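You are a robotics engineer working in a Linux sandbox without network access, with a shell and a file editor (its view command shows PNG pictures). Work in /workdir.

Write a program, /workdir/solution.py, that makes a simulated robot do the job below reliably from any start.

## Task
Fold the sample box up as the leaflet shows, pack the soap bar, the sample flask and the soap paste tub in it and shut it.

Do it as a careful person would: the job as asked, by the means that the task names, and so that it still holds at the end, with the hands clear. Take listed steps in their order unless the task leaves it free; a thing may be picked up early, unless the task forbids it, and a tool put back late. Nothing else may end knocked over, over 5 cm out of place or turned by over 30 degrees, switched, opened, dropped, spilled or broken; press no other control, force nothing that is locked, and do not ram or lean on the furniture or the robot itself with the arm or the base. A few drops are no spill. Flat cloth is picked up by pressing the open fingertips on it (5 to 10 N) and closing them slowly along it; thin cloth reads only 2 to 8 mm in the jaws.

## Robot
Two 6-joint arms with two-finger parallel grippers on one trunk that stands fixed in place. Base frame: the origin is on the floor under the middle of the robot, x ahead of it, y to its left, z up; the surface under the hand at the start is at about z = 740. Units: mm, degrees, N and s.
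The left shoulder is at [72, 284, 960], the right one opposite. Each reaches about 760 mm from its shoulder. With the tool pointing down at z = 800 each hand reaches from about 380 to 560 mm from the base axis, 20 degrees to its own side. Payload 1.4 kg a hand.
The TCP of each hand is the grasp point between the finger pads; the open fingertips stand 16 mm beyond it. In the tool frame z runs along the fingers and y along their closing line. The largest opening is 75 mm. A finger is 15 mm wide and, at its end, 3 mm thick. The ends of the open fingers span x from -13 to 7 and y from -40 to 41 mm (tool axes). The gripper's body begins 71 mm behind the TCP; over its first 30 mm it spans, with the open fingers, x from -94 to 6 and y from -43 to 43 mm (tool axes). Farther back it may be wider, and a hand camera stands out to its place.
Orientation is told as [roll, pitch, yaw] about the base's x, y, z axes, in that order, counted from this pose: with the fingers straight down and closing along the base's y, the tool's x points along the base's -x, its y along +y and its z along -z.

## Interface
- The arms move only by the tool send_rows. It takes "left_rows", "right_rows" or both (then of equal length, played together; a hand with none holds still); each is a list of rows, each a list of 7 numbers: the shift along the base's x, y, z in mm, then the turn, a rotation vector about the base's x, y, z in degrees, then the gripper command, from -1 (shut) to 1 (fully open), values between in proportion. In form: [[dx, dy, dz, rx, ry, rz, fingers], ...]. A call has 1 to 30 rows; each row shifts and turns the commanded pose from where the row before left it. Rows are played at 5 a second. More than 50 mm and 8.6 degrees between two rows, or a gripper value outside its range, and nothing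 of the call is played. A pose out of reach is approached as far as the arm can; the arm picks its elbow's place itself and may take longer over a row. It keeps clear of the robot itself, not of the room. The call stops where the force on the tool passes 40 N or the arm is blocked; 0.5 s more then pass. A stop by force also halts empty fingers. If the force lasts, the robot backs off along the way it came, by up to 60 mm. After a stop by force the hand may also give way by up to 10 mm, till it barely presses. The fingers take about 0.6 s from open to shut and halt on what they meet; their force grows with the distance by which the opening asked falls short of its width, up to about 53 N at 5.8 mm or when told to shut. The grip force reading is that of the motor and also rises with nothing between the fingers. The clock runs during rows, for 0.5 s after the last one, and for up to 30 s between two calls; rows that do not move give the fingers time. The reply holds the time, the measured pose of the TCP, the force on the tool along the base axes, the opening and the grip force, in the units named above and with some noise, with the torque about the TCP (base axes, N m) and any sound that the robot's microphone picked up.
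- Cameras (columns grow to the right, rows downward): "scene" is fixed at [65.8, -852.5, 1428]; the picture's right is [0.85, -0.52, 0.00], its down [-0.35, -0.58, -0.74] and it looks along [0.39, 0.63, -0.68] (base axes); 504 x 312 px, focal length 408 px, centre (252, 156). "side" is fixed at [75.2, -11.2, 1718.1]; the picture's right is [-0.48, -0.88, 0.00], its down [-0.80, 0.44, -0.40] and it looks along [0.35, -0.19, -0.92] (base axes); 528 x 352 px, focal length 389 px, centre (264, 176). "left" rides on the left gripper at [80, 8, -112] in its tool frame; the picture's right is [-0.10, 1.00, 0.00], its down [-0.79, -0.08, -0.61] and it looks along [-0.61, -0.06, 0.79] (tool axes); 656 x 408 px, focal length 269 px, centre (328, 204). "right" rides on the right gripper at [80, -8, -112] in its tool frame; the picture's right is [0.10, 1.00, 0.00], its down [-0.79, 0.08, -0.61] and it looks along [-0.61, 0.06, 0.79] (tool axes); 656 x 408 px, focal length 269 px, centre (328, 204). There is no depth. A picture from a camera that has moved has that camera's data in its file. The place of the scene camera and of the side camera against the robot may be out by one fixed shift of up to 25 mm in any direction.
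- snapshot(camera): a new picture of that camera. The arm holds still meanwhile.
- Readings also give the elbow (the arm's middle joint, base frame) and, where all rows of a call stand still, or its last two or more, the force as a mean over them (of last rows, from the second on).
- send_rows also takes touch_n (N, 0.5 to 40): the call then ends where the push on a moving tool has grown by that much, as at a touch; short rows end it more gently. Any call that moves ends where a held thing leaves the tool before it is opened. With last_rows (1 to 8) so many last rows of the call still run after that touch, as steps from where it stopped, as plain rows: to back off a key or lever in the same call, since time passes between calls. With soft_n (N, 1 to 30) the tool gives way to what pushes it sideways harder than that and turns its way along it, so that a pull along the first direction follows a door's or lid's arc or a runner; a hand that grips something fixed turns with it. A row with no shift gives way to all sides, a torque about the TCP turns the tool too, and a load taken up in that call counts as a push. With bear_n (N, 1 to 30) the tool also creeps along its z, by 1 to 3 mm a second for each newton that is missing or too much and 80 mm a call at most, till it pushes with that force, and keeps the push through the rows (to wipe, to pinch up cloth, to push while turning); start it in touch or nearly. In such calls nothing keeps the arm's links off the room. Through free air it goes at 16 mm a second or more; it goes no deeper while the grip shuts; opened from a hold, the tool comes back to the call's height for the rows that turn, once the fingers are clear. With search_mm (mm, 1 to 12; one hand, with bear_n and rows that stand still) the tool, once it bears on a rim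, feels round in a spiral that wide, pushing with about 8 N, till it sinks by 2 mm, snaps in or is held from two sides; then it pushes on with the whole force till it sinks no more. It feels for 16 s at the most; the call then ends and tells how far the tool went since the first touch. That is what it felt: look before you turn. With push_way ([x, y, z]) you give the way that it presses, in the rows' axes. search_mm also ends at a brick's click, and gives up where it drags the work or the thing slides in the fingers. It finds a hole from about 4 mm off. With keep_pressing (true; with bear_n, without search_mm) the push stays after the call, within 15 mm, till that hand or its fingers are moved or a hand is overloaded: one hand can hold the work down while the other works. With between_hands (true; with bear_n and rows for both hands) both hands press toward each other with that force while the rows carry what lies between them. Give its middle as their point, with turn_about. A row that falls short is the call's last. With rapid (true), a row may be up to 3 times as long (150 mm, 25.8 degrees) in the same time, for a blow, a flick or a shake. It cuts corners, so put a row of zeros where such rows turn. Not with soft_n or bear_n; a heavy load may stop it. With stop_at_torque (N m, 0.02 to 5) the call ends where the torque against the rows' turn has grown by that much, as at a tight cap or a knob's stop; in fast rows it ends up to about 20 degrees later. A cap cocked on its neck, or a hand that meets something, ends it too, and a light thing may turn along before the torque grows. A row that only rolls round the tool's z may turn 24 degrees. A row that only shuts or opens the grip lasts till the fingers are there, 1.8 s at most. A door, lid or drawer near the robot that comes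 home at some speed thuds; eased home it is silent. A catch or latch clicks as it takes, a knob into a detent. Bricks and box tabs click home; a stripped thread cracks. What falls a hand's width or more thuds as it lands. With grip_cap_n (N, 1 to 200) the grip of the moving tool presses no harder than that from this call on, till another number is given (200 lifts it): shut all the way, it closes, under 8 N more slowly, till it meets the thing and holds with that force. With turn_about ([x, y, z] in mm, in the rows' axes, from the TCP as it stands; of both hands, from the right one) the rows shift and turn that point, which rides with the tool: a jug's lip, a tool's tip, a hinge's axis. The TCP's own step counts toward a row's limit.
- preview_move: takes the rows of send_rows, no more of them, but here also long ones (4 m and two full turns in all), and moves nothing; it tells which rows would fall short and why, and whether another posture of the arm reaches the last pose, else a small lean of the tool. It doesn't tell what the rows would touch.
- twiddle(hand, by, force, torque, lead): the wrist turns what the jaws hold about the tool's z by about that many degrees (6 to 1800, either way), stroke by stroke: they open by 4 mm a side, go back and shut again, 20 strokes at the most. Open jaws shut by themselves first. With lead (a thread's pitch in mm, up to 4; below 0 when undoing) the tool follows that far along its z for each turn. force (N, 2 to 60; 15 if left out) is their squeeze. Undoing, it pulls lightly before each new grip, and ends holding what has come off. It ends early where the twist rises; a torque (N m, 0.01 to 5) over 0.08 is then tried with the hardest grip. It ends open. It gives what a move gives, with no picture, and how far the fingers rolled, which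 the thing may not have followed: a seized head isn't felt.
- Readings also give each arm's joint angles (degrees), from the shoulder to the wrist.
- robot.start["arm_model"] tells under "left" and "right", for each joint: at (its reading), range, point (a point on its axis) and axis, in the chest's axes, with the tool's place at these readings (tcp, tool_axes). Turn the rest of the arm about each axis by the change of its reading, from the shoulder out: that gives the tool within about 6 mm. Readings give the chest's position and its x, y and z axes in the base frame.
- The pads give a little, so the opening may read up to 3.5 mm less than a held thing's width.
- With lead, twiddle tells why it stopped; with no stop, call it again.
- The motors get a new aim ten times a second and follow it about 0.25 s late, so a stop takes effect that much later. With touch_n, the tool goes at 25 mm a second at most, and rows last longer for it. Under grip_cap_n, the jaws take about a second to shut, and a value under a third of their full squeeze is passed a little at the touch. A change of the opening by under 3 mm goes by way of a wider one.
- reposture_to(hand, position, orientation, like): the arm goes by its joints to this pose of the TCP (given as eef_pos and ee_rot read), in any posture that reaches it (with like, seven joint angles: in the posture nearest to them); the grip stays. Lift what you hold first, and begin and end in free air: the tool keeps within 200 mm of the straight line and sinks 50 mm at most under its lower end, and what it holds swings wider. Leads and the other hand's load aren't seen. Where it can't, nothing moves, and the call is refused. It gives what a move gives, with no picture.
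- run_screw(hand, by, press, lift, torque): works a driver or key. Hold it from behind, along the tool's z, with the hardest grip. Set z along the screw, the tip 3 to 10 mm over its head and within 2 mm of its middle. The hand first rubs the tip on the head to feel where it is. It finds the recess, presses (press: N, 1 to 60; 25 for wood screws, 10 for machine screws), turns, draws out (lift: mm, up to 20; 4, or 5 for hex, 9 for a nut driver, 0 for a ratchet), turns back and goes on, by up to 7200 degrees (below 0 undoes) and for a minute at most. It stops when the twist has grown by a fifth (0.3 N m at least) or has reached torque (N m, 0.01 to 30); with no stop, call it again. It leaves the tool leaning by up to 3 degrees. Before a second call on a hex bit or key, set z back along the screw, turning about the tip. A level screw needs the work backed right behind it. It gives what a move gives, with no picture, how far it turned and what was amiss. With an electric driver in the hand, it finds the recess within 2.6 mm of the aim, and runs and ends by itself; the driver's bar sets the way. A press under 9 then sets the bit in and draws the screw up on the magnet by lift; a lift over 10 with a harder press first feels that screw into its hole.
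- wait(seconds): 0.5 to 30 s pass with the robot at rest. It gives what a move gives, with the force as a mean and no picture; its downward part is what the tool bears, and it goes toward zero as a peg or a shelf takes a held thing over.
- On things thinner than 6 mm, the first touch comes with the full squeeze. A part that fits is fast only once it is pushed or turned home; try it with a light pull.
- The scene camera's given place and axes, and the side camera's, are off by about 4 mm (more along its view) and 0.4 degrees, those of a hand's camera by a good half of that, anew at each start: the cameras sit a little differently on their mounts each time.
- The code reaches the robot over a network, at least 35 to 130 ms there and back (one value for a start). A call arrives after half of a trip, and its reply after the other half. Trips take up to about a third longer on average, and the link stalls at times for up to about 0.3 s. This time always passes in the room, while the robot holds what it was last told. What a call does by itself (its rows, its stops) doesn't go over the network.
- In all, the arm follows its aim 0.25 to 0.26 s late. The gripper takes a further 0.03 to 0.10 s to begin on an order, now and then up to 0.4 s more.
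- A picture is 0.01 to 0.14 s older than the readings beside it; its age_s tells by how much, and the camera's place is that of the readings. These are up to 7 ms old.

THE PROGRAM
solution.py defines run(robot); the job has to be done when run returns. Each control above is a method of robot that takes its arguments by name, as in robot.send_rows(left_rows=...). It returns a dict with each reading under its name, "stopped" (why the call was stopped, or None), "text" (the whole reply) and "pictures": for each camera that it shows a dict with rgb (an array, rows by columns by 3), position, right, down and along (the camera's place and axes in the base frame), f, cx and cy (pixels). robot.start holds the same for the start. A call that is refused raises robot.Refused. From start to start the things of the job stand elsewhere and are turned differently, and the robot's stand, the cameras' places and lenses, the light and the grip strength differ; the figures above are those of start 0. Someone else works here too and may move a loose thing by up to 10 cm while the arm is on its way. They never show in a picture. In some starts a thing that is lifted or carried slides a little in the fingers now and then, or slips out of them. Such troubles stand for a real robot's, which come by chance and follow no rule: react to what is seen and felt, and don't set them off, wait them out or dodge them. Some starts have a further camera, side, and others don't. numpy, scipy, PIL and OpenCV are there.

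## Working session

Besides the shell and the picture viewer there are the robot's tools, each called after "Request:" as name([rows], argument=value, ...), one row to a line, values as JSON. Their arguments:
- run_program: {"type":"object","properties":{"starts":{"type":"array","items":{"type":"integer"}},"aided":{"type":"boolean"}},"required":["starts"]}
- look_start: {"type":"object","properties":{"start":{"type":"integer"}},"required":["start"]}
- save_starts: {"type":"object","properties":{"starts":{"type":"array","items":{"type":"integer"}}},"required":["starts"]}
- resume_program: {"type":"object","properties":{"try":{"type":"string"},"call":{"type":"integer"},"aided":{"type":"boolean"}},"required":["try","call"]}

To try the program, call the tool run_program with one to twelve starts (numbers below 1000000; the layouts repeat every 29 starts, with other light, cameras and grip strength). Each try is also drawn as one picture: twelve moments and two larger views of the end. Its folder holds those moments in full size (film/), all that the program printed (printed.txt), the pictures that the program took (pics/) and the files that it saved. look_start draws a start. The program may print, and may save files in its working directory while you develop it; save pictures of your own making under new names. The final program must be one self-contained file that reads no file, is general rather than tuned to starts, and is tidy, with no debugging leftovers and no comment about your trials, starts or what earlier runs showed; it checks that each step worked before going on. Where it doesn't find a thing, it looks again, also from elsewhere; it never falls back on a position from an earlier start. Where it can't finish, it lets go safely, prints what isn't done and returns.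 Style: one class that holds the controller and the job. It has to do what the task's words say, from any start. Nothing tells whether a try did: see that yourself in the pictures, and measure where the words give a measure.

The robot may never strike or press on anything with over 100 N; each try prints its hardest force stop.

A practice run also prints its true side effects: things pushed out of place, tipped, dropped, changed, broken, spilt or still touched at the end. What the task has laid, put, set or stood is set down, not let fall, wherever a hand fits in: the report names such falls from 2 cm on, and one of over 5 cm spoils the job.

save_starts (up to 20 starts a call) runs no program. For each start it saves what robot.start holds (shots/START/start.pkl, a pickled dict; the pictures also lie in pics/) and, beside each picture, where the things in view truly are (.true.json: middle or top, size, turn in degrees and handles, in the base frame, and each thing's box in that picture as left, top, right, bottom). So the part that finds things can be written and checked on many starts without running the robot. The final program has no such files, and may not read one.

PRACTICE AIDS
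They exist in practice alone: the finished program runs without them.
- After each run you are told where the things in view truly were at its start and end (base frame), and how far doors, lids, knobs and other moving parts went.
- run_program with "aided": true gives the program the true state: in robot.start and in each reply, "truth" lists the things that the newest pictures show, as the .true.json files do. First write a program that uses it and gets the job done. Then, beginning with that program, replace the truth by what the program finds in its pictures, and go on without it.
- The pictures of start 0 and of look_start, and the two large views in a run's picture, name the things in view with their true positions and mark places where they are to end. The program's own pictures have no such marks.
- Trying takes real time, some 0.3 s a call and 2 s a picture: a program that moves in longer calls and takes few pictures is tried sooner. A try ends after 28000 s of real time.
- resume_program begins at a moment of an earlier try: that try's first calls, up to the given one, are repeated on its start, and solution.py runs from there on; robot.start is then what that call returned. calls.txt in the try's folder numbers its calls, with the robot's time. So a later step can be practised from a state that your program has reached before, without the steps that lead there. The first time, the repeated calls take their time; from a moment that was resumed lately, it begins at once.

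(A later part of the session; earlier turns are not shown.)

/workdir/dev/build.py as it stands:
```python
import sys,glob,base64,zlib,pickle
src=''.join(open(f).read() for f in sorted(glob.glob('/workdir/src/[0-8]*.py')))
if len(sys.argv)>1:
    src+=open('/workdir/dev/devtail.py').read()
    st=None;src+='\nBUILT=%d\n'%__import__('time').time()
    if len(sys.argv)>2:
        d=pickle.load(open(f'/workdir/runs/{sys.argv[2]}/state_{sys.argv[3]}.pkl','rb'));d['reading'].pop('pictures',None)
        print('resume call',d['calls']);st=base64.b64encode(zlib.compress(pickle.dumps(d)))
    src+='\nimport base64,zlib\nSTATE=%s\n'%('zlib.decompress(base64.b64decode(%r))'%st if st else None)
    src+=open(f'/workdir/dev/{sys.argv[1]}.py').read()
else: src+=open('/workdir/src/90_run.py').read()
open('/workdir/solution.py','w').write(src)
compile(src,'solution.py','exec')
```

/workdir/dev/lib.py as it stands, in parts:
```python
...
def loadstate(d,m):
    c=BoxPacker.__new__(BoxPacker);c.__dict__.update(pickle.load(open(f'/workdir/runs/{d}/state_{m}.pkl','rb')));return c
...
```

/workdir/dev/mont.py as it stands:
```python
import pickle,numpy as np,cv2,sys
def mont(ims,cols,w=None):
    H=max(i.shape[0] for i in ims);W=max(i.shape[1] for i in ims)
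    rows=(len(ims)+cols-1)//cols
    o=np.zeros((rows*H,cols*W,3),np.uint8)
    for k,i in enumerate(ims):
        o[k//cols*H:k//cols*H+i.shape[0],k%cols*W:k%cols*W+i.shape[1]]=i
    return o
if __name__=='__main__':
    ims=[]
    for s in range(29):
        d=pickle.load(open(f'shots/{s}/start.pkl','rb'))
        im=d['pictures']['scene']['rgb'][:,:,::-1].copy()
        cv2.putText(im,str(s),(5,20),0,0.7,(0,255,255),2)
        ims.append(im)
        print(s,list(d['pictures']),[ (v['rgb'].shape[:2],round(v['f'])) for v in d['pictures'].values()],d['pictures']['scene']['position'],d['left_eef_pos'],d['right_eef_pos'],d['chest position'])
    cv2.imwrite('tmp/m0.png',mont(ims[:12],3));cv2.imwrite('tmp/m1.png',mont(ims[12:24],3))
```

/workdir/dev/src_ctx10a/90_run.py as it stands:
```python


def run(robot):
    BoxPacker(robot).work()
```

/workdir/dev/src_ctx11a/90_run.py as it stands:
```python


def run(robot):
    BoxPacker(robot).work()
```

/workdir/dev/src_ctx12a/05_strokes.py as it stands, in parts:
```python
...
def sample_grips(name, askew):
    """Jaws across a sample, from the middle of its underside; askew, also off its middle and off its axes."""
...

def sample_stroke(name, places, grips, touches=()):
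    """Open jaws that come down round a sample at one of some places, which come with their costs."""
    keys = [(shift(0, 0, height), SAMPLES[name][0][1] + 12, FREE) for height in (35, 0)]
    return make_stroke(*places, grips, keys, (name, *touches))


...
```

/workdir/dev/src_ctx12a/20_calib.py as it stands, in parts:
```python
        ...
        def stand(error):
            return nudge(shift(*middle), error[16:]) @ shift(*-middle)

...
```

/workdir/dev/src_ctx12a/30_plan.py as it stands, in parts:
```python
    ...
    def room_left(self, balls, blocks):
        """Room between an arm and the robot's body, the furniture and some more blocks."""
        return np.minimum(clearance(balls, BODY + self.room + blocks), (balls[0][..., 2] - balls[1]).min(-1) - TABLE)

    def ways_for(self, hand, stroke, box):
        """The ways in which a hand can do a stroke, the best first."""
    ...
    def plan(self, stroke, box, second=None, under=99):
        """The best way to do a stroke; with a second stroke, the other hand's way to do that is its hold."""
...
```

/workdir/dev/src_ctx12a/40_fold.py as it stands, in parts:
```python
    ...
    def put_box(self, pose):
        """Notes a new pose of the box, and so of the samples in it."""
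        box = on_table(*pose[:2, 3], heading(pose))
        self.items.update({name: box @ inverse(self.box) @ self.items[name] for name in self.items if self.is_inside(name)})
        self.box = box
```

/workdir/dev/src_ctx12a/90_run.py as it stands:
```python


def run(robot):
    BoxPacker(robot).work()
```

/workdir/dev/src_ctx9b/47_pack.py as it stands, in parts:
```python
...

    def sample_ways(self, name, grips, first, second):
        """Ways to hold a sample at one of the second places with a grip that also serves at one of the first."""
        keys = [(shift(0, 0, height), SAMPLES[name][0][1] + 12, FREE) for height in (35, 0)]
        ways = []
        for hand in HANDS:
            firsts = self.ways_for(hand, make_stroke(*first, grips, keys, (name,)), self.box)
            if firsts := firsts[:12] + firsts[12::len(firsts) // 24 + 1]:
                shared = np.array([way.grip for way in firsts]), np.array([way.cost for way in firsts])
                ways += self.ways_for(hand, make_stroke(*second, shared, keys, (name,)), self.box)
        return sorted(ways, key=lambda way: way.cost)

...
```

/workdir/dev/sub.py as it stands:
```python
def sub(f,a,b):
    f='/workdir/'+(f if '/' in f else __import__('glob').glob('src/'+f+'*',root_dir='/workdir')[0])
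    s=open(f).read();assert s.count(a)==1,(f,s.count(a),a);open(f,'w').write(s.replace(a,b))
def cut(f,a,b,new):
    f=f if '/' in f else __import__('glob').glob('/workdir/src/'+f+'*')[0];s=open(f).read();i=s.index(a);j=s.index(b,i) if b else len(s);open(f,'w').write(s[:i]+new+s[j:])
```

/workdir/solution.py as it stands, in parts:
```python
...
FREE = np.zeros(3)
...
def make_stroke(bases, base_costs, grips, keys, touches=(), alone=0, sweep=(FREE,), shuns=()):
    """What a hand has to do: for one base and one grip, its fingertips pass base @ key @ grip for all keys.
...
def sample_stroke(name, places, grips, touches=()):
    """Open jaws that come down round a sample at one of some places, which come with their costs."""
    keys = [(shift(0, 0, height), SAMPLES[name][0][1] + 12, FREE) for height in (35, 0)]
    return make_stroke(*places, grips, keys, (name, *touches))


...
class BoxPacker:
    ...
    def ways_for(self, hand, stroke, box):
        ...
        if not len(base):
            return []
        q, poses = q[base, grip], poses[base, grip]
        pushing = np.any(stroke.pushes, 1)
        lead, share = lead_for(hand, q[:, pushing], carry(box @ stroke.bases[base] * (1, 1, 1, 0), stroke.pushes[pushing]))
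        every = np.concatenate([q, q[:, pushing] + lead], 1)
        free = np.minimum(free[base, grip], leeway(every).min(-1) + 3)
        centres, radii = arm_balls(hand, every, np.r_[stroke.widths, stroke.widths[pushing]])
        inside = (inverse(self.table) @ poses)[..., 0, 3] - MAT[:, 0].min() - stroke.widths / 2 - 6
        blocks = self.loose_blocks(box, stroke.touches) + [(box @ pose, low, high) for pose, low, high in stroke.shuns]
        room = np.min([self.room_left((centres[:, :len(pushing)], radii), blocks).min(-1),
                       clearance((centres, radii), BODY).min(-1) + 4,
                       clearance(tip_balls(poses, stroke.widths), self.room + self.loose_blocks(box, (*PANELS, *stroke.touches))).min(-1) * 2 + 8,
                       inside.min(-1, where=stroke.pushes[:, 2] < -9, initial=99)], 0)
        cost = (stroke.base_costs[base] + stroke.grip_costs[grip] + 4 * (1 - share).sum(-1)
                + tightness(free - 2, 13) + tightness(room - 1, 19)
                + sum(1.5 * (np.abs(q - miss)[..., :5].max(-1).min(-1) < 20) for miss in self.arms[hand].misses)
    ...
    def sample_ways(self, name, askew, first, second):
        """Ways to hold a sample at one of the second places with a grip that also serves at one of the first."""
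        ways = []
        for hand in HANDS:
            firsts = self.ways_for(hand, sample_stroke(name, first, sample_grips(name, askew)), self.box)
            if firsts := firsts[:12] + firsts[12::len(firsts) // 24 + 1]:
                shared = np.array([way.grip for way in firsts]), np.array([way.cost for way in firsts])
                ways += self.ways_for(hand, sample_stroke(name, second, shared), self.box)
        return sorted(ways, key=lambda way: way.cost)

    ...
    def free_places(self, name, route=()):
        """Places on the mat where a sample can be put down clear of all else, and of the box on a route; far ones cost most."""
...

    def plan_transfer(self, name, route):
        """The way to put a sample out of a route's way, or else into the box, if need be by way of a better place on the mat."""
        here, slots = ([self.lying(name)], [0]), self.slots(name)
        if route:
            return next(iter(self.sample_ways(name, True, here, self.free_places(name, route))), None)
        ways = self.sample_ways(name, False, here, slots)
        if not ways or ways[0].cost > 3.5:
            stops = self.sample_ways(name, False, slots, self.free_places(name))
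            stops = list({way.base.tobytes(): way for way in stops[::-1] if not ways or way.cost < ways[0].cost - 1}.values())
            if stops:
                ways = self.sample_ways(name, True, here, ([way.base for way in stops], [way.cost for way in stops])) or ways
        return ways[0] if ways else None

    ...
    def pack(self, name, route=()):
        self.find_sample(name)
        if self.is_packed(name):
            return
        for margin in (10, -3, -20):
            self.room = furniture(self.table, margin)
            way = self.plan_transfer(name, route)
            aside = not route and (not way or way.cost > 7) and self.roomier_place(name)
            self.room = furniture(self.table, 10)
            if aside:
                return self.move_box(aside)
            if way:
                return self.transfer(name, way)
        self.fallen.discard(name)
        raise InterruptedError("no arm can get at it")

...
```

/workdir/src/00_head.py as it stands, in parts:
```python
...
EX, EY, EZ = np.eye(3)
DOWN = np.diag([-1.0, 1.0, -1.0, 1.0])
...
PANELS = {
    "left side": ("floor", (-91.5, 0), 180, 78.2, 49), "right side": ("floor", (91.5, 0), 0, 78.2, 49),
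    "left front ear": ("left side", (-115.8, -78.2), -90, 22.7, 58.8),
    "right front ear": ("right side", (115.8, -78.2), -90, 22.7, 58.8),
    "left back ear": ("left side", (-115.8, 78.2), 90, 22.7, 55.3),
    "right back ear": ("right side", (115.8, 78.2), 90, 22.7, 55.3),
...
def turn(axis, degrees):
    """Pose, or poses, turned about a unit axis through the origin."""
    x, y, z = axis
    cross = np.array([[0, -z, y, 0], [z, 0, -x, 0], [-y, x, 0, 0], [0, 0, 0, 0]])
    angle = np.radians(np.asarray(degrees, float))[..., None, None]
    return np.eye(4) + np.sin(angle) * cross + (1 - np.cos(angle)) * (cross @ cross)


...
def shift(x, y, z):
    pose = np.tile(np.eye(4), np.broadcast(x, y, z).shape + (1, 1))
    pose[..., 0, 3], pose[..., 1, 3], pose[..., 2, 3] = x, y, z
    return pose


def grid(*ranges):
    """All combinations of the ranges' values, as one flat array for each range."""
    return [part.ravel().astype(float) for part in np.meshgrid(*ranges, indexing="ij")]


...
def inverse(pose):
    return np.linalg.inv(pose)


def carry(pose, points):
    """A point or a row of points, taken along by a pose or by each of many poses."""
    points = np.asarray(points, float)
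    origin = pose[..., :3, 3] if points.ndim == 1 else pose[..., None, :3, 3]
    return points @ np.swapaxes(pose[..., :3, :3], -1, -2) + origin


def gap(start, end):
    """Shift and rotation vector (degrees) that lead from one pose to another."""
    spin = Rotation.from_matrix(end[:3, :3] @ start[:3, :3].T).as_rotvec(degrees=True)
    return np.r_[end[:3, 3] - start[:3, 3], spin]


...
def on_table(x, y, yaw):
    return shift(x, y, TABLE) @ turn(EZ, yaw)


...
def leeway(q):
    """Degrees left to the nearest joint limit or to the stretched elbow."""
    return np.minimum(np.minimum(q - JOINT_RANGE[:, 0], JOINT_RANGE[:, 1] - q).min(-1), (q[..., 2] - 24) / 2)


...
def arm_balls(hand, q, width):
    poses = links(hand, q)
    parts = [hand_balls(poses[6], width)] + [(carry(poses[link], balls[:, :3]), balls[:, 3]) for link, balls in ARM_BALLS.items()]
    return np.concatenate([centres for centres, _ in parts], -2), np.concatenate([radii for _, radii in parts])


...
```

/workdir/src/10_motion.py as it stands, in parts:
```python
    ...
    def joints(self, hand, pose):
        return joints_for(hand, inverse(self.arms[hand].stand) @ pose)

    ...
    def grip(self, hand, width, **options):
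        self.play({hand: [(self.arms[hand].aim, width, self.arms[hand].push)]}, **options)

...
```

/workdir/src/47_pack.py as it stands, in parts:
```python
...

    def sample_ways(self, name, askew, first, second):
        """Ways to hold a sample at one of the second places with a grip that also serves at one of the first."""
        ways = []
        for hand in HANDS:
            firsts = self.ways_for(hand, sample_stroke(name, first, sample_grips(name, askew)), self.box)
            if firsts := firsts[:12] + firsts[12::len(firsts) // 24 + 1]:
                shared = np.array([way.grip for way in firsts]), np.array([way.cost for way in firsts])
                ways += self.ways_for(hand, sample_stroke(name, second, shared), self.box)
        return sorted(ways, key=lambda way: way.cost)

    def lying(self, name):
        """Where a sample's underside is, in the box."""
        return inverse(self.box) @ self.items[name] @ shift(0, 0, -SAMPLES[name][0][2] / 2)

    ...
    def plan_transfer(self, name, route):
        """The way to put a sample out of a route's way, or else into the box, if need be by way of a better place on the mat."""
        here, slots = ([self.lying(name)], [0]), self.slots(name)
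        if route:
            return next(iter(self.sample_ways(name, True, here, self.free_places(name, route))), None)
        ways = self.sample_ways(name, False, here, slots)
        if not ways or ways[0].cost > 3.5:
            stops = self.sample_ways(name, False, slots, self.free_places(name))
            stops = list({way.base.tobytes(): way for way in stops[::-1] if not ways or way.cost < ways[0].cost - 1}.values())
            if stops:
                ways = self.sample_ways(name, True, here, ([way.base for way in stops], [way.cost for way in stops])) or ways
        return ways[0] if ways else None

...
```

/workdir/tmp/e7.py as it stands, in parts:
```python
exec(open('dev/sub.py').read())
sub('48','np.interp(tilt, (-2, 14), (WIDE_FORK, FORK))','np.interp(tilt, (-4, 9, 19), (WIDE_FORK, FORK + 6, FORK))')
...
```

View /workdir/tmp/m209.png

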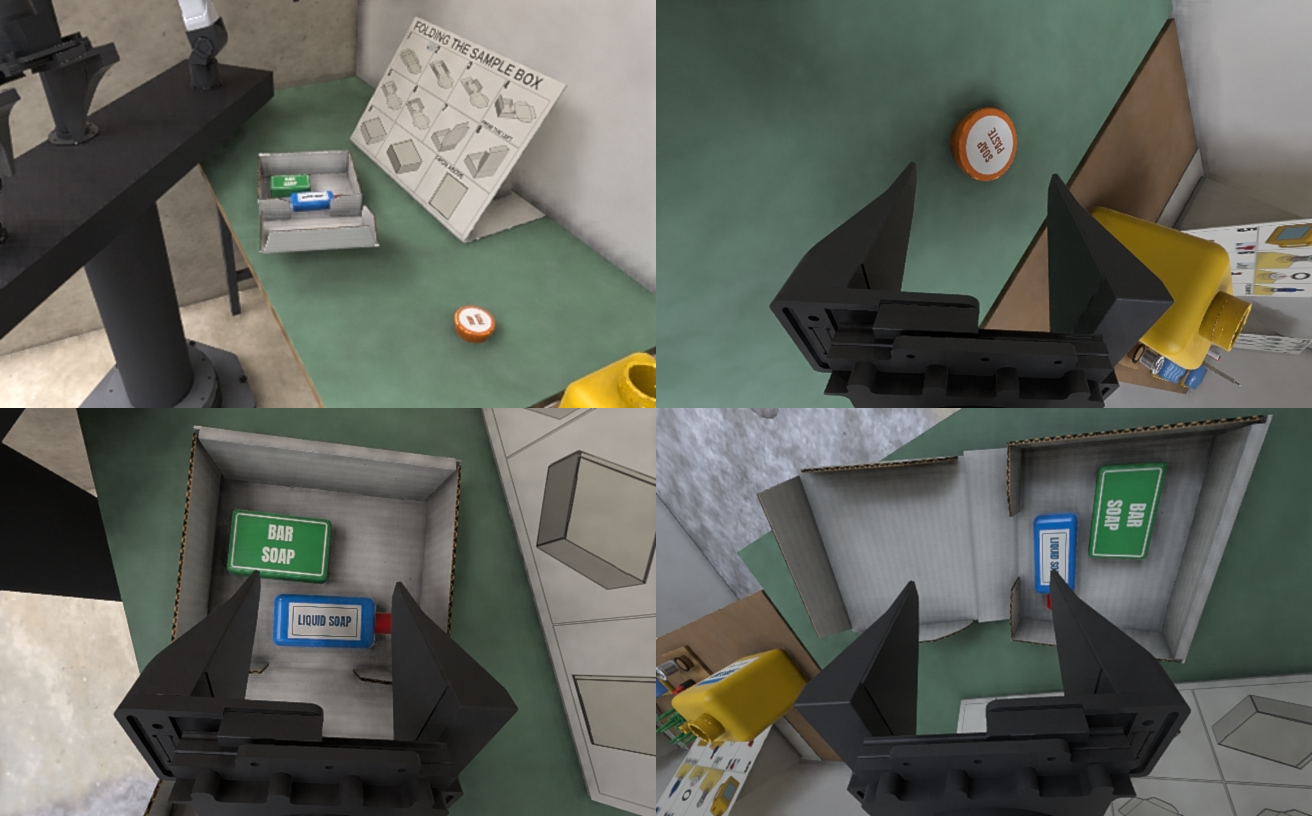

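```bash
cd /workdir; grep -n "def leeway" -A8 src/00_head.py; grep -n "def joints(" -A8 src/*.py; grep -n "def joints_for" -A28 src/00_head.py; grep -n "^FINGER_BALLS" -A8 src/00_head.py; grep -n "^TIP\|^LIMITS\|^RANGE" src/00_head.py; grep -n "def tightness" -A5 src/*.py; cat > dev/t3.py <<'E'
import os;os.environ["OMP_NUM_THREADS"]=os.environ["OPENBLAS_NUM_THREADS"]="1"
exec(open('/workdir/dev/lib.py').read())
N='soap paste tub'
c=loadstate('096_start64',20)
x,yaw,pitch,flip,z=grid((-12,-9,-6,-3,0,3,6,9,12),range(0,180,5),(-70,-65,-60,-55,-50,-45,45,50,55,60,65,70),(0,180),(12,15))
G=turn(EZ,yaw)@shift(x,0,z)@turn(EY,pitch)@turn(EZ,flip)@DOWN@shift(0,0,7)
firm=np.linalg.norm(G[:,:2,3],axis=1)<7.5
for p in [(725,-109),(740,-104),(755,-99),(770,-94)]:
    c.items[N]=shift(*p,750.5)
    P=c.box@c.lying(N)
    for ap in (45,50,55,60,65,70):
      for zz in (12,15):
        k=firm&(np.abs(pitch)==ap)&(z==zz)
        q=c.joints('right',np.stack([P@G[k],shift(0,0,35)@P@G[k]],1));fr=leeway(q).min(-1)
        room=c.room_left(arm_balls('right',q,np.array([67,67])),[]).min(-1)
        i=np.argmax(np.minimum(fr,room*3+9))
        print(p,ap,zz,'free %.1f room %.1f'%(fr[i],room[i]),q[i,0],G[k][i,:3,3],'|',end=' ')
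      print()
E
time python3 dev/t3.py
```

```text
189:def leeway(q):
190-    """Degrees left to the nearest joint limit or to the stretched elbow."""
191-    return np.minimum(np.minimum(q - JOINT_RANGE[:, 0], JOINT_RANGE[:, 1] - q).min(-1), (q[..., 2] - 24) / 2)
192-
193-
194-def joint_torque(hand, poses, point, force):
195-    """Torque in N m on each joint from a force at a point."""
196-    return np.stack([(np.cross(pose[..., :3, :3] @ axis, point - pose[..., :3, 3]) * force).sum(-1)
197-                     for pose, axis in zip(poses, joint_axes(hand))], -1) / 1000
src/10_motion.py:58:    def joints(self, hand, pose):
src/10_motion.py-59-        return joints_for(hand, inverse(self.arms[hand].stand) @ pose)
src/10_motion.py-60-
src/10_motion.py-61-    def row(self, hand, q, width, push):
src/10_motion.py-62-        """The row that brings the true joints to q, leading each joint by its friction."""
src/10_motion.py-63-        arm = self.arms[hand]
src/10_motion.py-64-        arm.way = np.clip(arm.way + (q - arm.aim) / 0.2, -1, 1)
src/10_motion.py-65-        arm.trim = arm.trim * np.exp(-np.abs(q - arm.aim) / 3)
src/10_motion.py-66-        arm.aim, arm.width, arm.push = q, width, push
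170:def joints_for(hand, pose):
171-    """Joint angles for fingertip poses; out of reach, the elbow comes out under its range."""
172-    side = SIGN[hand]
173-    x, y, z = np.moveaxis(carry(pose, (-44, 0, -166.3 - TIP)) - (60, 300 * side, 960), -1, 0)
174-    yaw = np.arctan2(y, x)
175-    local = turn(EZ, -np.degrees(yaw)) @ pose
176-    pitch = (np.arctan2(-local[..., 2, 2], local[..., 0, 2]) + np.pi / 2) % (2 * np.pi) - np.pi / 2
177-    swing = np.arcsin(np.clip(local[..., 1, 2], -1, 1))
178-    out, up = np.hypot(x, y) - 20 - 74 * np.cos(pitch), z + 74 * np.sin(pitch)
179-    upper, fore = 264.0, np.hypot(245, 60)
180-    cosine = (out ** 2 + up ** 2 - upper ** 2 - fore ** 2) / (2 * upper * fore)
181-    bend = np.arccos(np.clip(cosine, -1, 1)) - np.arccosh(np.maximum(cosine, 1))
182-    shoulder = np.arctan2(out, up) - np.arctan2(fore * np.sin(bend), upper + fore * np.cos(bend))
183-    elbow = bend + np.arctan2(60, 245)
184-    rest = turn(EZ, -np.degrees(swing)) @ turn(EY, -np.degrees(pitch)) @ local
185-    return np.degrees(np.stack([-side * yaw, shoulder, elbow, pitch - shoulder - elbow + np.pi / 2,
186-                                np.pi / 2 + side * swing, -side * np.arctan2(rest[..., 2, 1], rest[..., 1, 1])], -1))
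187-
188-
189-def leeway(q):
190-    """Degrees left to the nearest joint limit or to the stretched elbow."""
191-    return np.minimum(np.minimum(q - JOINT_RANGE[:, 0], JOINT_RANGE[:, 1] - q).min(-1), (q[..., 2] - 24) / 2)
192-
193-
194-def joint_torque(hand, poses, point, force):
195-    """Torque in N m on each joint from a force at a point."""
196-    return np.stack([(np.cross(pose[..., :3, :3] @ axis, point - pose[..., :3, 3]) * force).sum(-1)
197-                     for pose, axis in zip(poses, joint_axes(hand))], -1) / 1000
198-
45:FINGER_BALLS = np.array([(-6, 12, -66, 13), (-45, 12, -68, 12), (-84, 12, -78, 12), (-2, 6, -38, 8), (-17, 5, -36, 7),
46-                         (-33, 5, -45, 7), (-22, 2, -26, 4), (-62, 8, -70, 10)], float)
47-HAND_BALLS = np.array([(x, y, -89, 14) for x in (-11, -47, -83) for y in (-32, 0, 32)]
48-                      + [(-44, 0, z, 30) for z in (-120, -150, -182)] + [(30, 0, -137, 12), (84, 0, -134, 22)], float)
49-ARM_BALLS = {1: np.array([(0, 0, z, 42) for z in (140, 200, 264)], float),
50-             2: np.array([(x, 0, 60, 36) for x in (60, 110, 155, 200, 245)], float),
51-             3: np.array([(74, 0, 72, 40), (35, 0, 25, 32)], float)}
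52-
53-CELL, MAP = 7, 170
22:TIP = 16.0
src/00_head.py:262:def tightness(spare, ample):
src/00_head.py-263-    """What it costs to have less room to spare than is ample."""
src/00_head.py-264-    return 4 * np.clip(1 - spare / ample, 0, 1) ** 3 + 99 * (spare < 0)
src/00_head.py-265-
src/00_head.py-266-
src/00_head.py-267-def flat_crease(name):
(725, -109) 45 12 free -10.1 room 8.9 [15.8 94.5  7.3 34.5 90.2  1.1] [-6.8 -1.8  7.1] | (725, -109) 45 15 free -10.4 room 11.9 [15.8 94.2  7.3 34.8 90.2  1.1] [-6.8 -1.8 10.1] | 
(725, -109) 50 12 free 2.5 room -3.9 [ 19.8  84.7  29.7  19.8 108.3  17.1] [-6.6  0.6  7.5] | (725, -109) 50 15 free 7.7 room -1.0 [17.9 79.6 40.  12.5 99.5  8.9] [-6.6 -0.6 10.5] | 
(725, -109) 55 12 free -34.1 room -14.3 [ 25.1 114.6 -31.9  63.6 134.6  45.7] [-5.1  3.6  8. ] | (725, -109) 55 15 free -26.8 room -12.1 [ 24.3 111.1 -24.6  55.4 131.2  39.3] [-2.8  1.6 11. ] | 
(725, -109) 60 12 free -39.3 room -25.3 [ 25.6 118.3 -37.3  65.3 141.4  48.6] [ 4.6 -3.9  8.5] | (725, -109) 60 15 free -39.2 room -22.8 [ 25.6 117.9 -37.2  65.5 141.4  48.6] [ 4.6 -3.9 11.5] | 
(725, -109) 65 12 free -43.8 room -35.5 [ 26.9 121.4 -41.8  68.7 148.8  53.2] [ 4.5 -4.5  9. ] | (725, -109) 65 15 free -43.8 room -33.2 [ 26.9 121.1 -41.8  68.9 148.8  53.2] [ 4.5 -4.5 12. ] | 
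(725, -109) 70 12 free -66.5 room -43.0 [  2.2 132.4 -64.5 107.   19.9 -83.2] [-0.  -5.4  9.6] | (725, -109) 70 15 free -66.5 room -41.1 [  2.2 132.1 -64.5 107.3  19.9 -83.2] [-0.  -5.4 12.6] | 
(740, -104) 45 12 free -20.1 room 9.3 [ 15.9 105.5 -15.2  46.   90.3   1.1] [-6.8 -1.8  7.1] | (740, -104) 45 15 free -20.2 room 12.1 [ 15.9 105.2 -15.2  46.4  90.3   1.1] [-6.8 -1.8 10.1] | 
(740, -104) 50 12 free -2.7 room -4.6 [15.9 89.9 19.8 21.6 90.4  1.1] [-6.4 -1.7  7.5] | (740, -104) 50 15 free -3.0 room -1.6 [15.9 89.4 20.1 21.8 90.4  1.1] [-6.4 -1.7 10.5] | 
(740, -104) 55 12 free -32.2 room -13.9 [ 22.9 114.5 -30.2  53.6 126.9  33.1] [ 5.2 -2.4  8. ] | (740, -104) 55 15 free -26.1 room -11.9 [ 22.2 111.5 -24.1  47.6 123.   28.2] [ 5.4 -2.  11. ] | 
(740, -104) 60 12 free -39.5 room -24.6 [ 24.9 118.8 -37.5  59.6 138.   41.7] [ 5.  -3.5  8.5] | (740, -104) 60 15 free -39.4 room -22.2 [ 24.9 118.4 -37.4  59.8 138.   41.7] [ 5.  -3.5 11.5] | 
(740, -104) 65 12 free -42.6 room -35.0 [ 26.3 121.4 -40.6  60.4 145.5  44.9] [ 4.9 -4.1  9. ] | (740, -104) 65 15 free -42.5 room -32.6 [ 26.3 121.1 -40.5  60.7 145.5  44.9] [ 4.9 -4.1 12. ] | 
(740, -104) 70 12 free -46.2 room -40.9 [  0.7 132.6 -44.2  56.   25.1 129.9] [-1.4 -5.2  9.6] | (740, -104) 70 15 free -46.0 room -40.2 [  0.7 132.2 -44.   56.1  25.1 129.9] [-1.4 -5.2 12.6] | 
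(755, -99) 45 12 free -29.3 room -0.5 [ 16.  111.1 -26.6  51.9  90.3   1.2] [-6.8 -1.8  7.1] | (755, -99) 45 15 free -29.4 room 0.2 [ 16.  110.8 -26.6  52.2  90.3   1.2] [-6.8 -1.8 10.1] | 
(755, -99) 50 12 free -19.0 room -3.5 [ 16.  106.3 -13.9  38.9  90.4   1.1] [-6.4 -1.7  7.5] | (755, -99) 50 15 free -19.1 room -0.6 [ 16.  106.  -13.8  39.2  90.4   1.1] [-6.4 -1.7 10.5] | 
(755, -99) 55 12 free -31.9 room -13.7 [ 22.7 114.6 -29.9  50.5 123.3  28.6] [-3.1  1.1  8. ] | (755, -99) 55 15 free -26.1 room -11.7 [ 20.6 112.  -24.1  42.8 114.3  19.4] [ 5.6 -1.  11. ] | 
(755, -99) 60 12 free -39.7 room -24.0 [ 24.4 119.3 -37.7  55.  134.3  35.8] [ 2.7 -1.5  8.5] | (755, -99) 60 15 free -38.1 room -21.9 [ 24.9 118.2 -36.1  54.8 134.6  36.3] [-2.5  1.5 11.5] | 
(755, -99) 65 12 free -42.4 room -34.2 [ 25.6 121.8 -40.4  54.1 141.6  37.9] [ 5.2 -3.6  9. ] | (755, -99) 65 15 free -42.3 room -31.8 [ 25.6 121.5 -40.3  54.4 141.6  37.9] [ 5.2 -3.6 12. ] | 
(755, -99) 70 12 free -43.1 room -40.1 [  1.6 132.  -41.1  44.7  29.  139.7] [-1.9 -5.1  9.6] | (755, -99) 70 15 free -42.8 room -39.3 [  1.6 131.6 -40.8  44.9  29.  139.7] [-1.9 -5.1 12.6] | 
(770, -94) 45 12 free -37.9 room -10.6 [ 16.  115.3 -35.4  56.4  90.4   1.2] [-6.8 -1.8  7.1] | (770, -94) 45 15 free -31.5 room -13.5 [  24.1  114.4  -22.2   51.5  115.9 -149.5] [-6.8  1.8 10.1] | 
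(770, -94) 50 12 free -27.8 room -2.8 [ 16.1 112.  -25.7  45.   90.5   1.2] [-6.4 -1.7  7.5] | (770, -94) 50 15 free -27.9 room -2.0 [ 16.1 111.7 -25.6  45.3  90.5   1.2] [-6.4 -1.7 10.5] | 
(770, -94) 55 12 free -31.2 room -13.5 [ 21.  114.7 -29.2  45.2 114.5  19.7] [-3.2  0.6  8. ] | (770, -94) 55 15 free -25.7 room -11.7 [ 19.  112.1 -23.7  39.6 105.2  11.8] [-0.3  0.  11. ] | 
(770, -94) 60 12 free -38.7 room -23.8 [ 24.3 119.1 -36.7  50.8 130.5  31. ] [-5.4  2.5  8.5] | (770, -94) 60 15 free -37.2 room -21.3 [ 22.8 118.5 -35.2  46.6 125.6  25.6] [ 5.7 -2.1 11.5] | 
(770, -94) 65 12 free -52.4 room -33.2 [  6.1 126.5 -50.4  61.5  35.3 -40.3] [2.2 6.  9. ] | (770, -94) 65 15 free -42.4 room -31.1 [ 25.1 121.9 -40.4  49.5 137.5  32.1] [ 2.9 -1.7 12. ] | 
(770, -94) 70 12 free -41.9 room -40.4 [  2.9 132.2 -39.9  36.6  33.7 147.6] [-1.  -2.2  9.6] | (770, -94) 70 15 free -62.2 room -39.0 [  3.9 131.2 -60.2  76.4  24.  -53.6] [-0.4 -2.4 12.6] | 
real	0m2.762s
user	0m2.554s
sys	0m0.130s
```

```bash
cd /workdir; cp -r src dev/src_097; python3 - <<'E'
exec(open('dev/sub.py').read())
sub('05','''def sample_stroke(name, places, grips, touches=()):''','''def far_grips():
    """Jaws for a round sample at the end of the reach: they lean far and take it high up and short of its middle."""
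    short, yaw, height, pitch = grid((9, 12, 15, 18), range(0, 360, 10), (12, 15, 18, 21), range(44, 56))
    grips = turn(EZ, yaw) @ shift(-short, 0, height) @ turn(EY, -pitch) @ DOWN @ shift(0, 0, 7)
    return grips, (short / 8) ** 2 + ((height - 12) / 6) ** 2


def sample_stroke(name, places, grips, touches=()):''')
sub('47','def sample_ways(self, name, askew, first, second):','def sample_ways(self, name, grips, first, second):')
sub('47','sample_stroke(name, first, sample_grips(name, askew))','sample_stroke(name, first, grips)')
sub('47','''        if route:
            return next(iter(self.sample_ways(name, True, here,''','''        square, askew = sample_grips(name, False), sample_grips(name, True)
        if name == "soap paste tub" and not self.plan(sample_stroke(name, here, askew, PANELS), self.box):
            askew = far_grips()
        if route:
            return next(iter(self.sample_ways(name, askew, here,''')
sub('47','self.sample_ways(name, False, here, slots)','self.sample_ways(name, square, here, slots)')
sub('47','self.sample_ways(name, False, slots, self','self.sample_ways(name, square, slots, self')
sub('47','self.sample_ways(name, True, here, ([way','self.sample_ways(name, askew, here, ([way')
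E
grep -n "sample_ways" src/*.py | cut -c1-170
cat > dev/t4.py <<'E'
import os;os.environ["OMP_NUM_THREADS"]=os.environ["OPENBLAS_NUM_THREADS"]="1"
exec(open('/workdir/dev/lib.py').read())
N='soap paste tub'
c=loadstate('096_start64',20);c.put_box(on_table(373,129,-154))
print(gap(np.eye(4),inverse(shift(725,-109,750))@c.arms['right'].stand@shift(725,-109,750)))
for p in [(725,-109),(735,-105),(745,-102),(750,-100),(755,-99)]:
    c.items[N]=shift(*p,750.5)
    w=c.ways_for('right',sample_stroke(N,([c.lying(N)],[0]),far_grips()),c.box)
    print(p,len(w),*((round(w[0].cost,1),w[0].grip[:3,3],w[0].grip[:3,2]*10,w[0].q[1]) if w else ()))
c.items[N]=shift(745,-102,750.5);t=time.time()
w=c.plan_transfer(N,());print(w and (w.hand,w.cost,(c.box@w.base)[:3,3],w.grip[:3,3]),time.time()-t)
E
python3 dev/t4.py; for d in runs/097_start2*; do echo $d $(tail -1 $d/calls.txt) $(stat -c %y $d/pics/000_scene.png $d/film.png | cut -c12-19); done
```

```text
src/47_pack.py:3:    def sample_ways(self, name, grips, first, second):
src/47_pack.py:56:            return next(iter(self.sample_ways(name, askew, here, self.free_places(name, route))), None)
src/47_pack.py:57:        ways = self.sample_ways(name, square, here, slots)
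src/47_pack.py:59:            stops = self.sample_ways(name, square, slots, self.free_places(name))
src/47_pack.py:62:                ways = self.sample_ways(name, askew, here, ([way.base for way in stops], [way.cost for way in stops])) or ways
[ 1.5  2.9 15.3 -0.2 -1.4  0.1]
(725, -109) 177 5.5 [-3.5 -1.3 13.4] [ 7.1  2.6 -6.6] [14.9 80.9 36.2 15.3 85.8 -2.9]
(735, -105) 36 9.6 [-9.4 -1.7 16.6] [ 7.7  1.3 -6.3] [17.  80.4 37.8 12.3 95.1  5. ]
(745, -102) 0
(750, -100) 0
(755, -99) 0
None 8.857093334197998
runs/097_start201 1105 2696.7 s send_rows 00:00:00 00:00:00
runs/097_start202 1225 3076.4 s send_rows 00:00:00 00:00:00
runs/097_start203 938 2296.6 s send_rows 00:00:00 00:00:00
runs/097_start204 1076 2599.0 s send_rows 00:00:00 00:00:00
runs/097_start205 1483 3501.1 s send_rows 00:00:00 00:00:00
runs/097_start206 923 2188.0 s send_rows 00:00:00 00:00:00
runs/097_start207 882 2109.5 s send_rows 00:00:00 00:00:00
runs/097_start208 827 2130.6 s send_rows 00:00:00 00:00:00
runs/097_start209 946 2676.5 s send_rows 00:00:00 00:00:00
runs/097_start210 1059 2515.8 s send_rows 00:00:00 00:00:00
runs/097_start211 1185 2797.0 s send_rows 00:00:00 00:00:00
runs/097_start212 1020 2436.7 s send_rows 00:00:00 00:00:00
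```

```bash
cd /workdir; grep -n "def make_stroke" -A16 src/05_strokes.py; grep -n "def come_to" -A14 src/*.py | cut -d- -f3-; grep -n "def go(" -A14 src/*.py | cut -d- -f3-; python3 - <<'E'
exec(open('/workdir/dev/lib.py').read())
for d in sorted(glob.glob('runs/096*')):
    c=loadstate(d[5:],3)
    print(d[5:],*[carry(c.arms[h].stand,p)-p for h,p in (('left',np.array([380.,50,780])),('right',np.array([380.,50,780])),('right',np.array([620.,-140,780])))])
E
```

```text
1:def make_stroke(bases, base_costs, grips, keys, touches=(), alone=0, sweep=(FREE,), shuns=()):
2-    """What a hand has to do: for one base and one grip, its fingertips pass base @ key @ grip for all keys.
3-
4-    A key is a pose, an opening and a push in the base's axes; grips come with their costs, and may change from key to key.
5-    At the last keys, as many as alone says, the other hand is no longer in the way. The card passes the points of the sweep.
6-    The arm may come near the things that it touches, and keeps out of the blocks that it shuns; these are given in the box.
7-    """
8-    poses, widths, pushes = (np.array(part, float) for part in zip(*keys))
9-    return SimpleNamespace(bases=np.array(bases), base_costs=np.array(base_costs), grips=grips[0].reshape(len(grips[0]), -1, 4, 4),
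10-                           grip_costs=grips[1], keys=poses, widths=widths, pushes=pushes, touches=touches, sweep=np.array(sweep),
11-                           shared=np.arange(len(keys)) < len(keys) - alone, shuns=shuns)
12-
13-
14-def jaw_grips(pitches=range(-40, 41, 10)):
15-    """Hands that point down and close along y, pitched about that line."""
16-    pitch, flip = grid(pitches, (0, 180))
17-    return shift(0, 0, 5.5 * np.abs(np.sin(np.radians(pitch)))) @ turn(EY, pitch) @ turn(EZ, flip) @ DOWN, (pitch / 30) ** 2
src/40_fold.py:20:    def come_to(self, way, key, width):
        goal = self.joints(way.hand, self.place_of(way, key))
        if not self.travel(way.hand, goal, width):
            self.arms[way.hand].misses.append(goal)
            raise InterruptedError("the arm was stopped on its way")

    def approach(self, way, key, width):
        """Comes to a stroke's first key and takes a last look at the box from there."""
        self.come_to(way, key, width)
        self.check_box(way)

    def check_box(self, way):
        """Sets the box's place right by a hand's camera; it must still be near where it was."""
        state, found, against = refine_box([self.look(way.hand)], self.box_state(), np.r_[4, 4, 2, np.full(len(PANELS), 1.5)])
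        box = on_table(*state[:3])
src/40_fold.py:6:    def go(self, way, *keys, push=FREE, **options):
        """Moves along keys of a stroke."""
        return self.move(way.hand, *(self.place_of(way, key) for key in keys), push=(self.box @ way.base)[:3, :3] @ push, **options)

    def follow(self, way, keys, **options):
        """Plays keys of a stroke, one a row."""
        rows = [(self.joints(way.hand, self.place_of(way, key)), width, np.r_[(self.box @ way.base)[:3, :3] @ push, FREE])
                for key, width, push in keys]
        return self.play({way.hand: rows}, **options)

    def reached(self, way):
        """The key of a stroke at which the hand truly is."""
        return inverse(self.box @ way.base) @ self.tip(way.hand) @ inverse(way.grip)

    def come_to(self, way, key, width):
096_start51 [-0.4  4.6  5.8] [ 0.1  6.8 -1.4] [-0.2  6.6  3.6]
096_start53 [-9.4  1.7  3.1] [ 7.3 14.1  3. ] [ 8.4 15.6 10.3]
096_start57 [-13.2   7.    3.3] [8.4 1.2 6.1] [9.  1.9 8. ]
096_start59 [-8.   5.2  1.4] [12.3  5.3  5.3] [12.3  5.4 10.6]
096_start60 [ 2.2 -1.4  6.1] [-4.9 -2.7  3.7] [-4.9 -2.7  5.7]
096_start64 [-2.6  6.5  5.1] [0.7 2.5 6.2] [ 0.9  2.9 12.8]
096_start65 [20.7 -0.2 -0.4] [ 1.6 -4.6  0.7] [ 2.2 -3.9  2.5]
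096_start66 [-2.9  1.7  4.9] [ 5.7 -0.7  1.1] [ 5.5 -0.9  6.9]
096_start75 [ 5.2 -8.9  6.2] [-5.   1.7 -1.1] [-4.4  2.5  4.2]
096_start76 [14.6 -3.6  0.2] [ 1.8 -6.   4.9] [ 2.4 -5.2 10.8]
096_start85 [ 2.2 -0.2  5.2] [ 1.5  1.9 -8.3] [ 2.   2.6 -5.1]
096_start97 [8.6 4.6 3. ] [ 4.2  2.  -1.6] [3.9 1.8 5.2]
```

```bash
cd /workdir; python3 - <<'E'
exec(open('dev/sub.py').read())
sub('05','sweep=(FREE,), shuns=()):','sweep=(FREE,), shuns=(), skims=False):')
sub('05','''these are given in the box.
''','''these are given in the box.
    Where the hand skims the table, the error of the arm's stand counts toward its room.
''')
sub('05','- alone, shuns=shuns)','- alone, shuns=shuns, skims=skims)')
sub('05','def sample_stroke(name, places, grips, touches=()):','def sample_stroke(name, places, grips, touches=(), **options):')
sub('05','return make_stroke(*places, grips, keys, (name, *touches))','return make_stroke(*places, grips, keys, (name, *touches), **options)')
sub('05','range(44, 56))','range(44, 59))')
sub('30','''        inside = (inverse(self.table) @ poses)''','''        if stroke.skims:
            centres = carry(self.arms[hand].stand, centres)
        inside = (inverse(self.table) @ poses)''')
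sub('47','def sample_ways(self, name, grips, first, second):','def sample_ways(self, name, grips, first, second, skims=False):')
sub('47','sample_stroke(name, first, grips)','sample_stroke(name, first, grips, skims=skims)')
sub('47','sample_stroke(name, second, shared)','sample_stroke(name, second, shared, skims=skims)')
sub('47','''        if name == "soap paste tub" and not self.plan(''','''        if far := name == "soap paste tub" and not self.plan(''')
sub('47','self.free_places(name, route))), None)','self.free_places(name, route), far)), None)')
sub('47','[way.cost for way in stops])) or ways','[way.cost for way in stops]), far) or ways')
E
sed -i 's/far_grips()),c.box/far_grips(),skims=True),c.box/; s/shift(745,-102,750.5);t=/shift(742,-103,750.5);t=/' dev/t4.py; python3 dev/t4.py; python3 dev/build.py; diff solution.py runs/097_start201/solution.py
```

```text
[ 1.5  2.9 15.3 -0.2 -1.4  0.1]
(725, -109) 502 2.4 [-3.6 -0.6 10.5] [ 7.5  1.3 -6.4] [16.9 80.1 39.2 12.2 94.9  4.9]
(735, -105) 258 4.2 [-3.3 -1.2 13.7] [ 7.4  2.7 -6.2] [15.  82.4 35.3 11.8 85.7 -2.6]
(745, -102) 72 7.4 [-6.  -2.2 16.9] [ 7.6  2.8 -5.9] [14.9 83.4 33.9 10.1 85.6 -2.5]
(750, -100) 22 9.9 [-6.2 -1.1 17. ] [ 8.1  1.4 -5.7] [17.2 85.6 29.9 11.1 95.6  4.7]
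(755, -99) 2 12.0 [-11.5  -4.2  17. ] [ 7.7  2.8 -5.7] [14.9 84.6 32.   9.7 85.5 -2.4]
('right', np.float64(10.74012349660436), array([ 545.7, -187.2,  740. ]), array([-9.3, -1.6, 16.8])) 9.669649124145508
623c623
< def make_stroke(bases, base_costs, grips, keys, touches=(), alone=0, sweep=(FREE,), shuns=(), skims=False):
---
> def make_stroke(bases, base_costs, grips, keys, touches=(), alone=0, sweep=(FREE,), shuns=()):
629d628
<     Where the hand skims the table, the error of the arm's stand counts toward its room.
634c633
<                            shared=np.arange(len(keys)) < len(keys) - alone, shuns=shuns, skims=skims)
---
>                            shared=np.arange(len(keys)) < len(keys) - alone, shuns=shuns)
659,666c658
< def far_grips():
<     """Jaws for a round sample at the end of the reach: they lean far and take it high up and short of its middle."""
<     short, yaw, height, pitch = grid((9, 12, 15, 18), range(0, 360, 10), (12, 15, 18, 21), range(44, 59))
<     grips = turn(EZ, yaw) @ shift(-short, 0, height) @ turn(EY, -pitch) @ DOWN @ shift(0, 0, 7)
<     return grips, (short / 8) ** 2 + ((height - 12) / 6) ** 2
< 
< 
< def sample_stroke(name, places, grips, touches=(), **options):
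---
> def sample_stroke(name, places, grips, touches=()):
669c661
<     return make_stroke(*places, grips, keys, (name, *touches), **options)
---
>     return make_stroke(*places, grips, keys, (name, *touches))
1302,1303d1293
<         if stroke.skims:
<             centres = carry(self.arms[hand].stand, centres)
1681c1671
<     def sample_ways(self, name, grips, first, second, skims=False):
---
>     def sample_ways(self, name, askew, first, second):
1685c1675
<             firsts = self.ways_for(hand, sample_stroke(name, first, grips, skims=skims), self.box)
---
>             firsts = self.ways_for(hand, sample_stroke(name, first, sample_grips(name, askew)), self.box)
1688c1678
<                 ways += self.ways_for(hand, sample_stroke(name, second, shared, skims=skims), self.box)
---
>                 ways += self.ways_for(hand, sample_stroke(name, second, shared), self.box)
1730,1732d1719
<         square, askew = sample_grips(name, False), sample_grips(name, True)
<         if far := name == "soap paste tub" and not self.plan(sample_stroke(name, here, askew, PANELS), self.box):
<             askew = far_grips()
1734,1735c1721,1722
<             return next(iter(self.sample_ways(name, askew, here, self.free_places(name, route), far)), None)
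<         ways = self.sample_ways(name, square, here, slots)
---
>             return next(iter(self.sample_ways(name, True, here, self.free_places(name, route))), None)
>         ways = self.sample_ways(name, False, here, slots)
1737c1724
<             stops = self.sample_ways(name, square, slots, self.free_places(name))
---
>             stops = self.sample_ways(name, False, slots, self.free_places(name))
1740c1727
<                 ways = self.sample_ways(name, askew, here, ([way.base for way in stops], [way.cost for way in stops]), far) or ways
---
>                 ways = self.sample_ways(name, True, here, ([way.base for way in stops], [way.cost for way in stops])) or ways
```

```bash
cd /workdir; python3 - <<'E'
exec(open('dev/sub.py').read())
sub('47','''        if far := name == "soap paste tub" and not self.plan(sample_stroke(name, here, askew, PANELS), self.box):
''','''        if far and name == "soap paste tub":
''')
sub('47','def plan_transfer(self, name, route):','def plan_transfer(self, name, route, far):')
sub('47','''        for margin in (10, -3, -20):
''','''        for margin, far in ((10, False), (-3, False), (-20, False), (-3, True)):
''')
sub('47','self.plan_transfer(name, route)','self.plan_transfer(name, route, far)')
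E
cat > dev/t5.py <<'E'
import os;os.environ["OMP_NUM_THREADS"]=os.environ["OPENBLAS_NUM_THREADS"]="1"
exec(open('/workdir/dev/lib.py').read())
N=sys.argv[1]
c=loadstate('096_start64',20 if 'tub' in N else 18);c.put_box(on_table(373,129,-154))
if 'tub' in N: c.items[N]=shift(745,-102,750.5)
c.find_sample=lambda n:0;c.transfer=lambda n,w:print(n,w.hand,w.cost,(c.box@w.base)[:3,3],w.grip[:3,3]);c.move_box=lambda r:print('move box')
t=time.time();c.pack(N);print(time.time()-t)
E
timeout 70 python3 dev/t5.py "soap bar" & timeout 70 python3 dev/t5.py "soap paste tub"; wait; python3 dev/build.py; python3 -c "import solution"; grep -n "plan_transfer" solution.py
```

```text
1727:    def plan_transfer(self, name, route, far):
2047:            way = self.plan_transfer(name, route)
Traceback (most recent call last):
  File "<stdin>", line 6, in <module>
  File "<string>", line 3, in sub
AssertionError: ('/workdir/src/47_pack.py', 0, '        for margin in (10, -3, -20):\n')
Traceback (most recent call last):
  File "/workdir/dev/t5.py", line 7, in <module>
    t=time.time();c.pack(N);print(time.time()-t)
                  ~~~~~~^^^
  File "src", line 2047, in pack
TypeError: BoxPacker.plan_transfer() missing 1 required positional argument: 'far'
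Traceback (most recent call last):
  File "/workdir/dev/t5.py", line 7, in <module>
    t=time.time();c.pack(N);print(time.time()-t)
                  ~~~~~~^^^
  File "src", line 2047, in pack
TypeError: BoxPacker.plan_transfer() missing 1 required positional argument: 'far'
```

```bash
cd /workdir; python3 - <<'E'
exec(open('dev/sub.py').read())
sub('60','''        for margin in (10, -3, -20):
''','''        for margin, far in ((10, False), (-3, False), (-20, False), (-3, True)):
''')
sub('60','self.plan_transfer(name, route)','self.plan_transfer(name, route, far)')
sub('47','''if need be by way of a better place on the mat."""
''','''if need be by way of a better place on the mat.

        For a far sample the hand may skim the table.
        """
''')
E
timeout 70 python3 dev/t5.py "soap bar" & timeout 70 python3 dev/t5.py "soap paste tub"; wait; python3 dev/build.py; python3 -c "import solution"; grep -n "plan_transfer" solution.py
```

```text
soap bar right 2.7403018702277886 [ 577.5 -219.   740. ] [ 3.5 -0.5  8.7]
1.298492431640625
soap paste tub right 11.533793403541633 [ 577.5 -219.   740. ] [-6.  -2.2 16.9]
36.00456929206848
1727:    def plan_transfer(self, name, route, far):
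2050:            way = self.plan_transfer(name, route, far)
```

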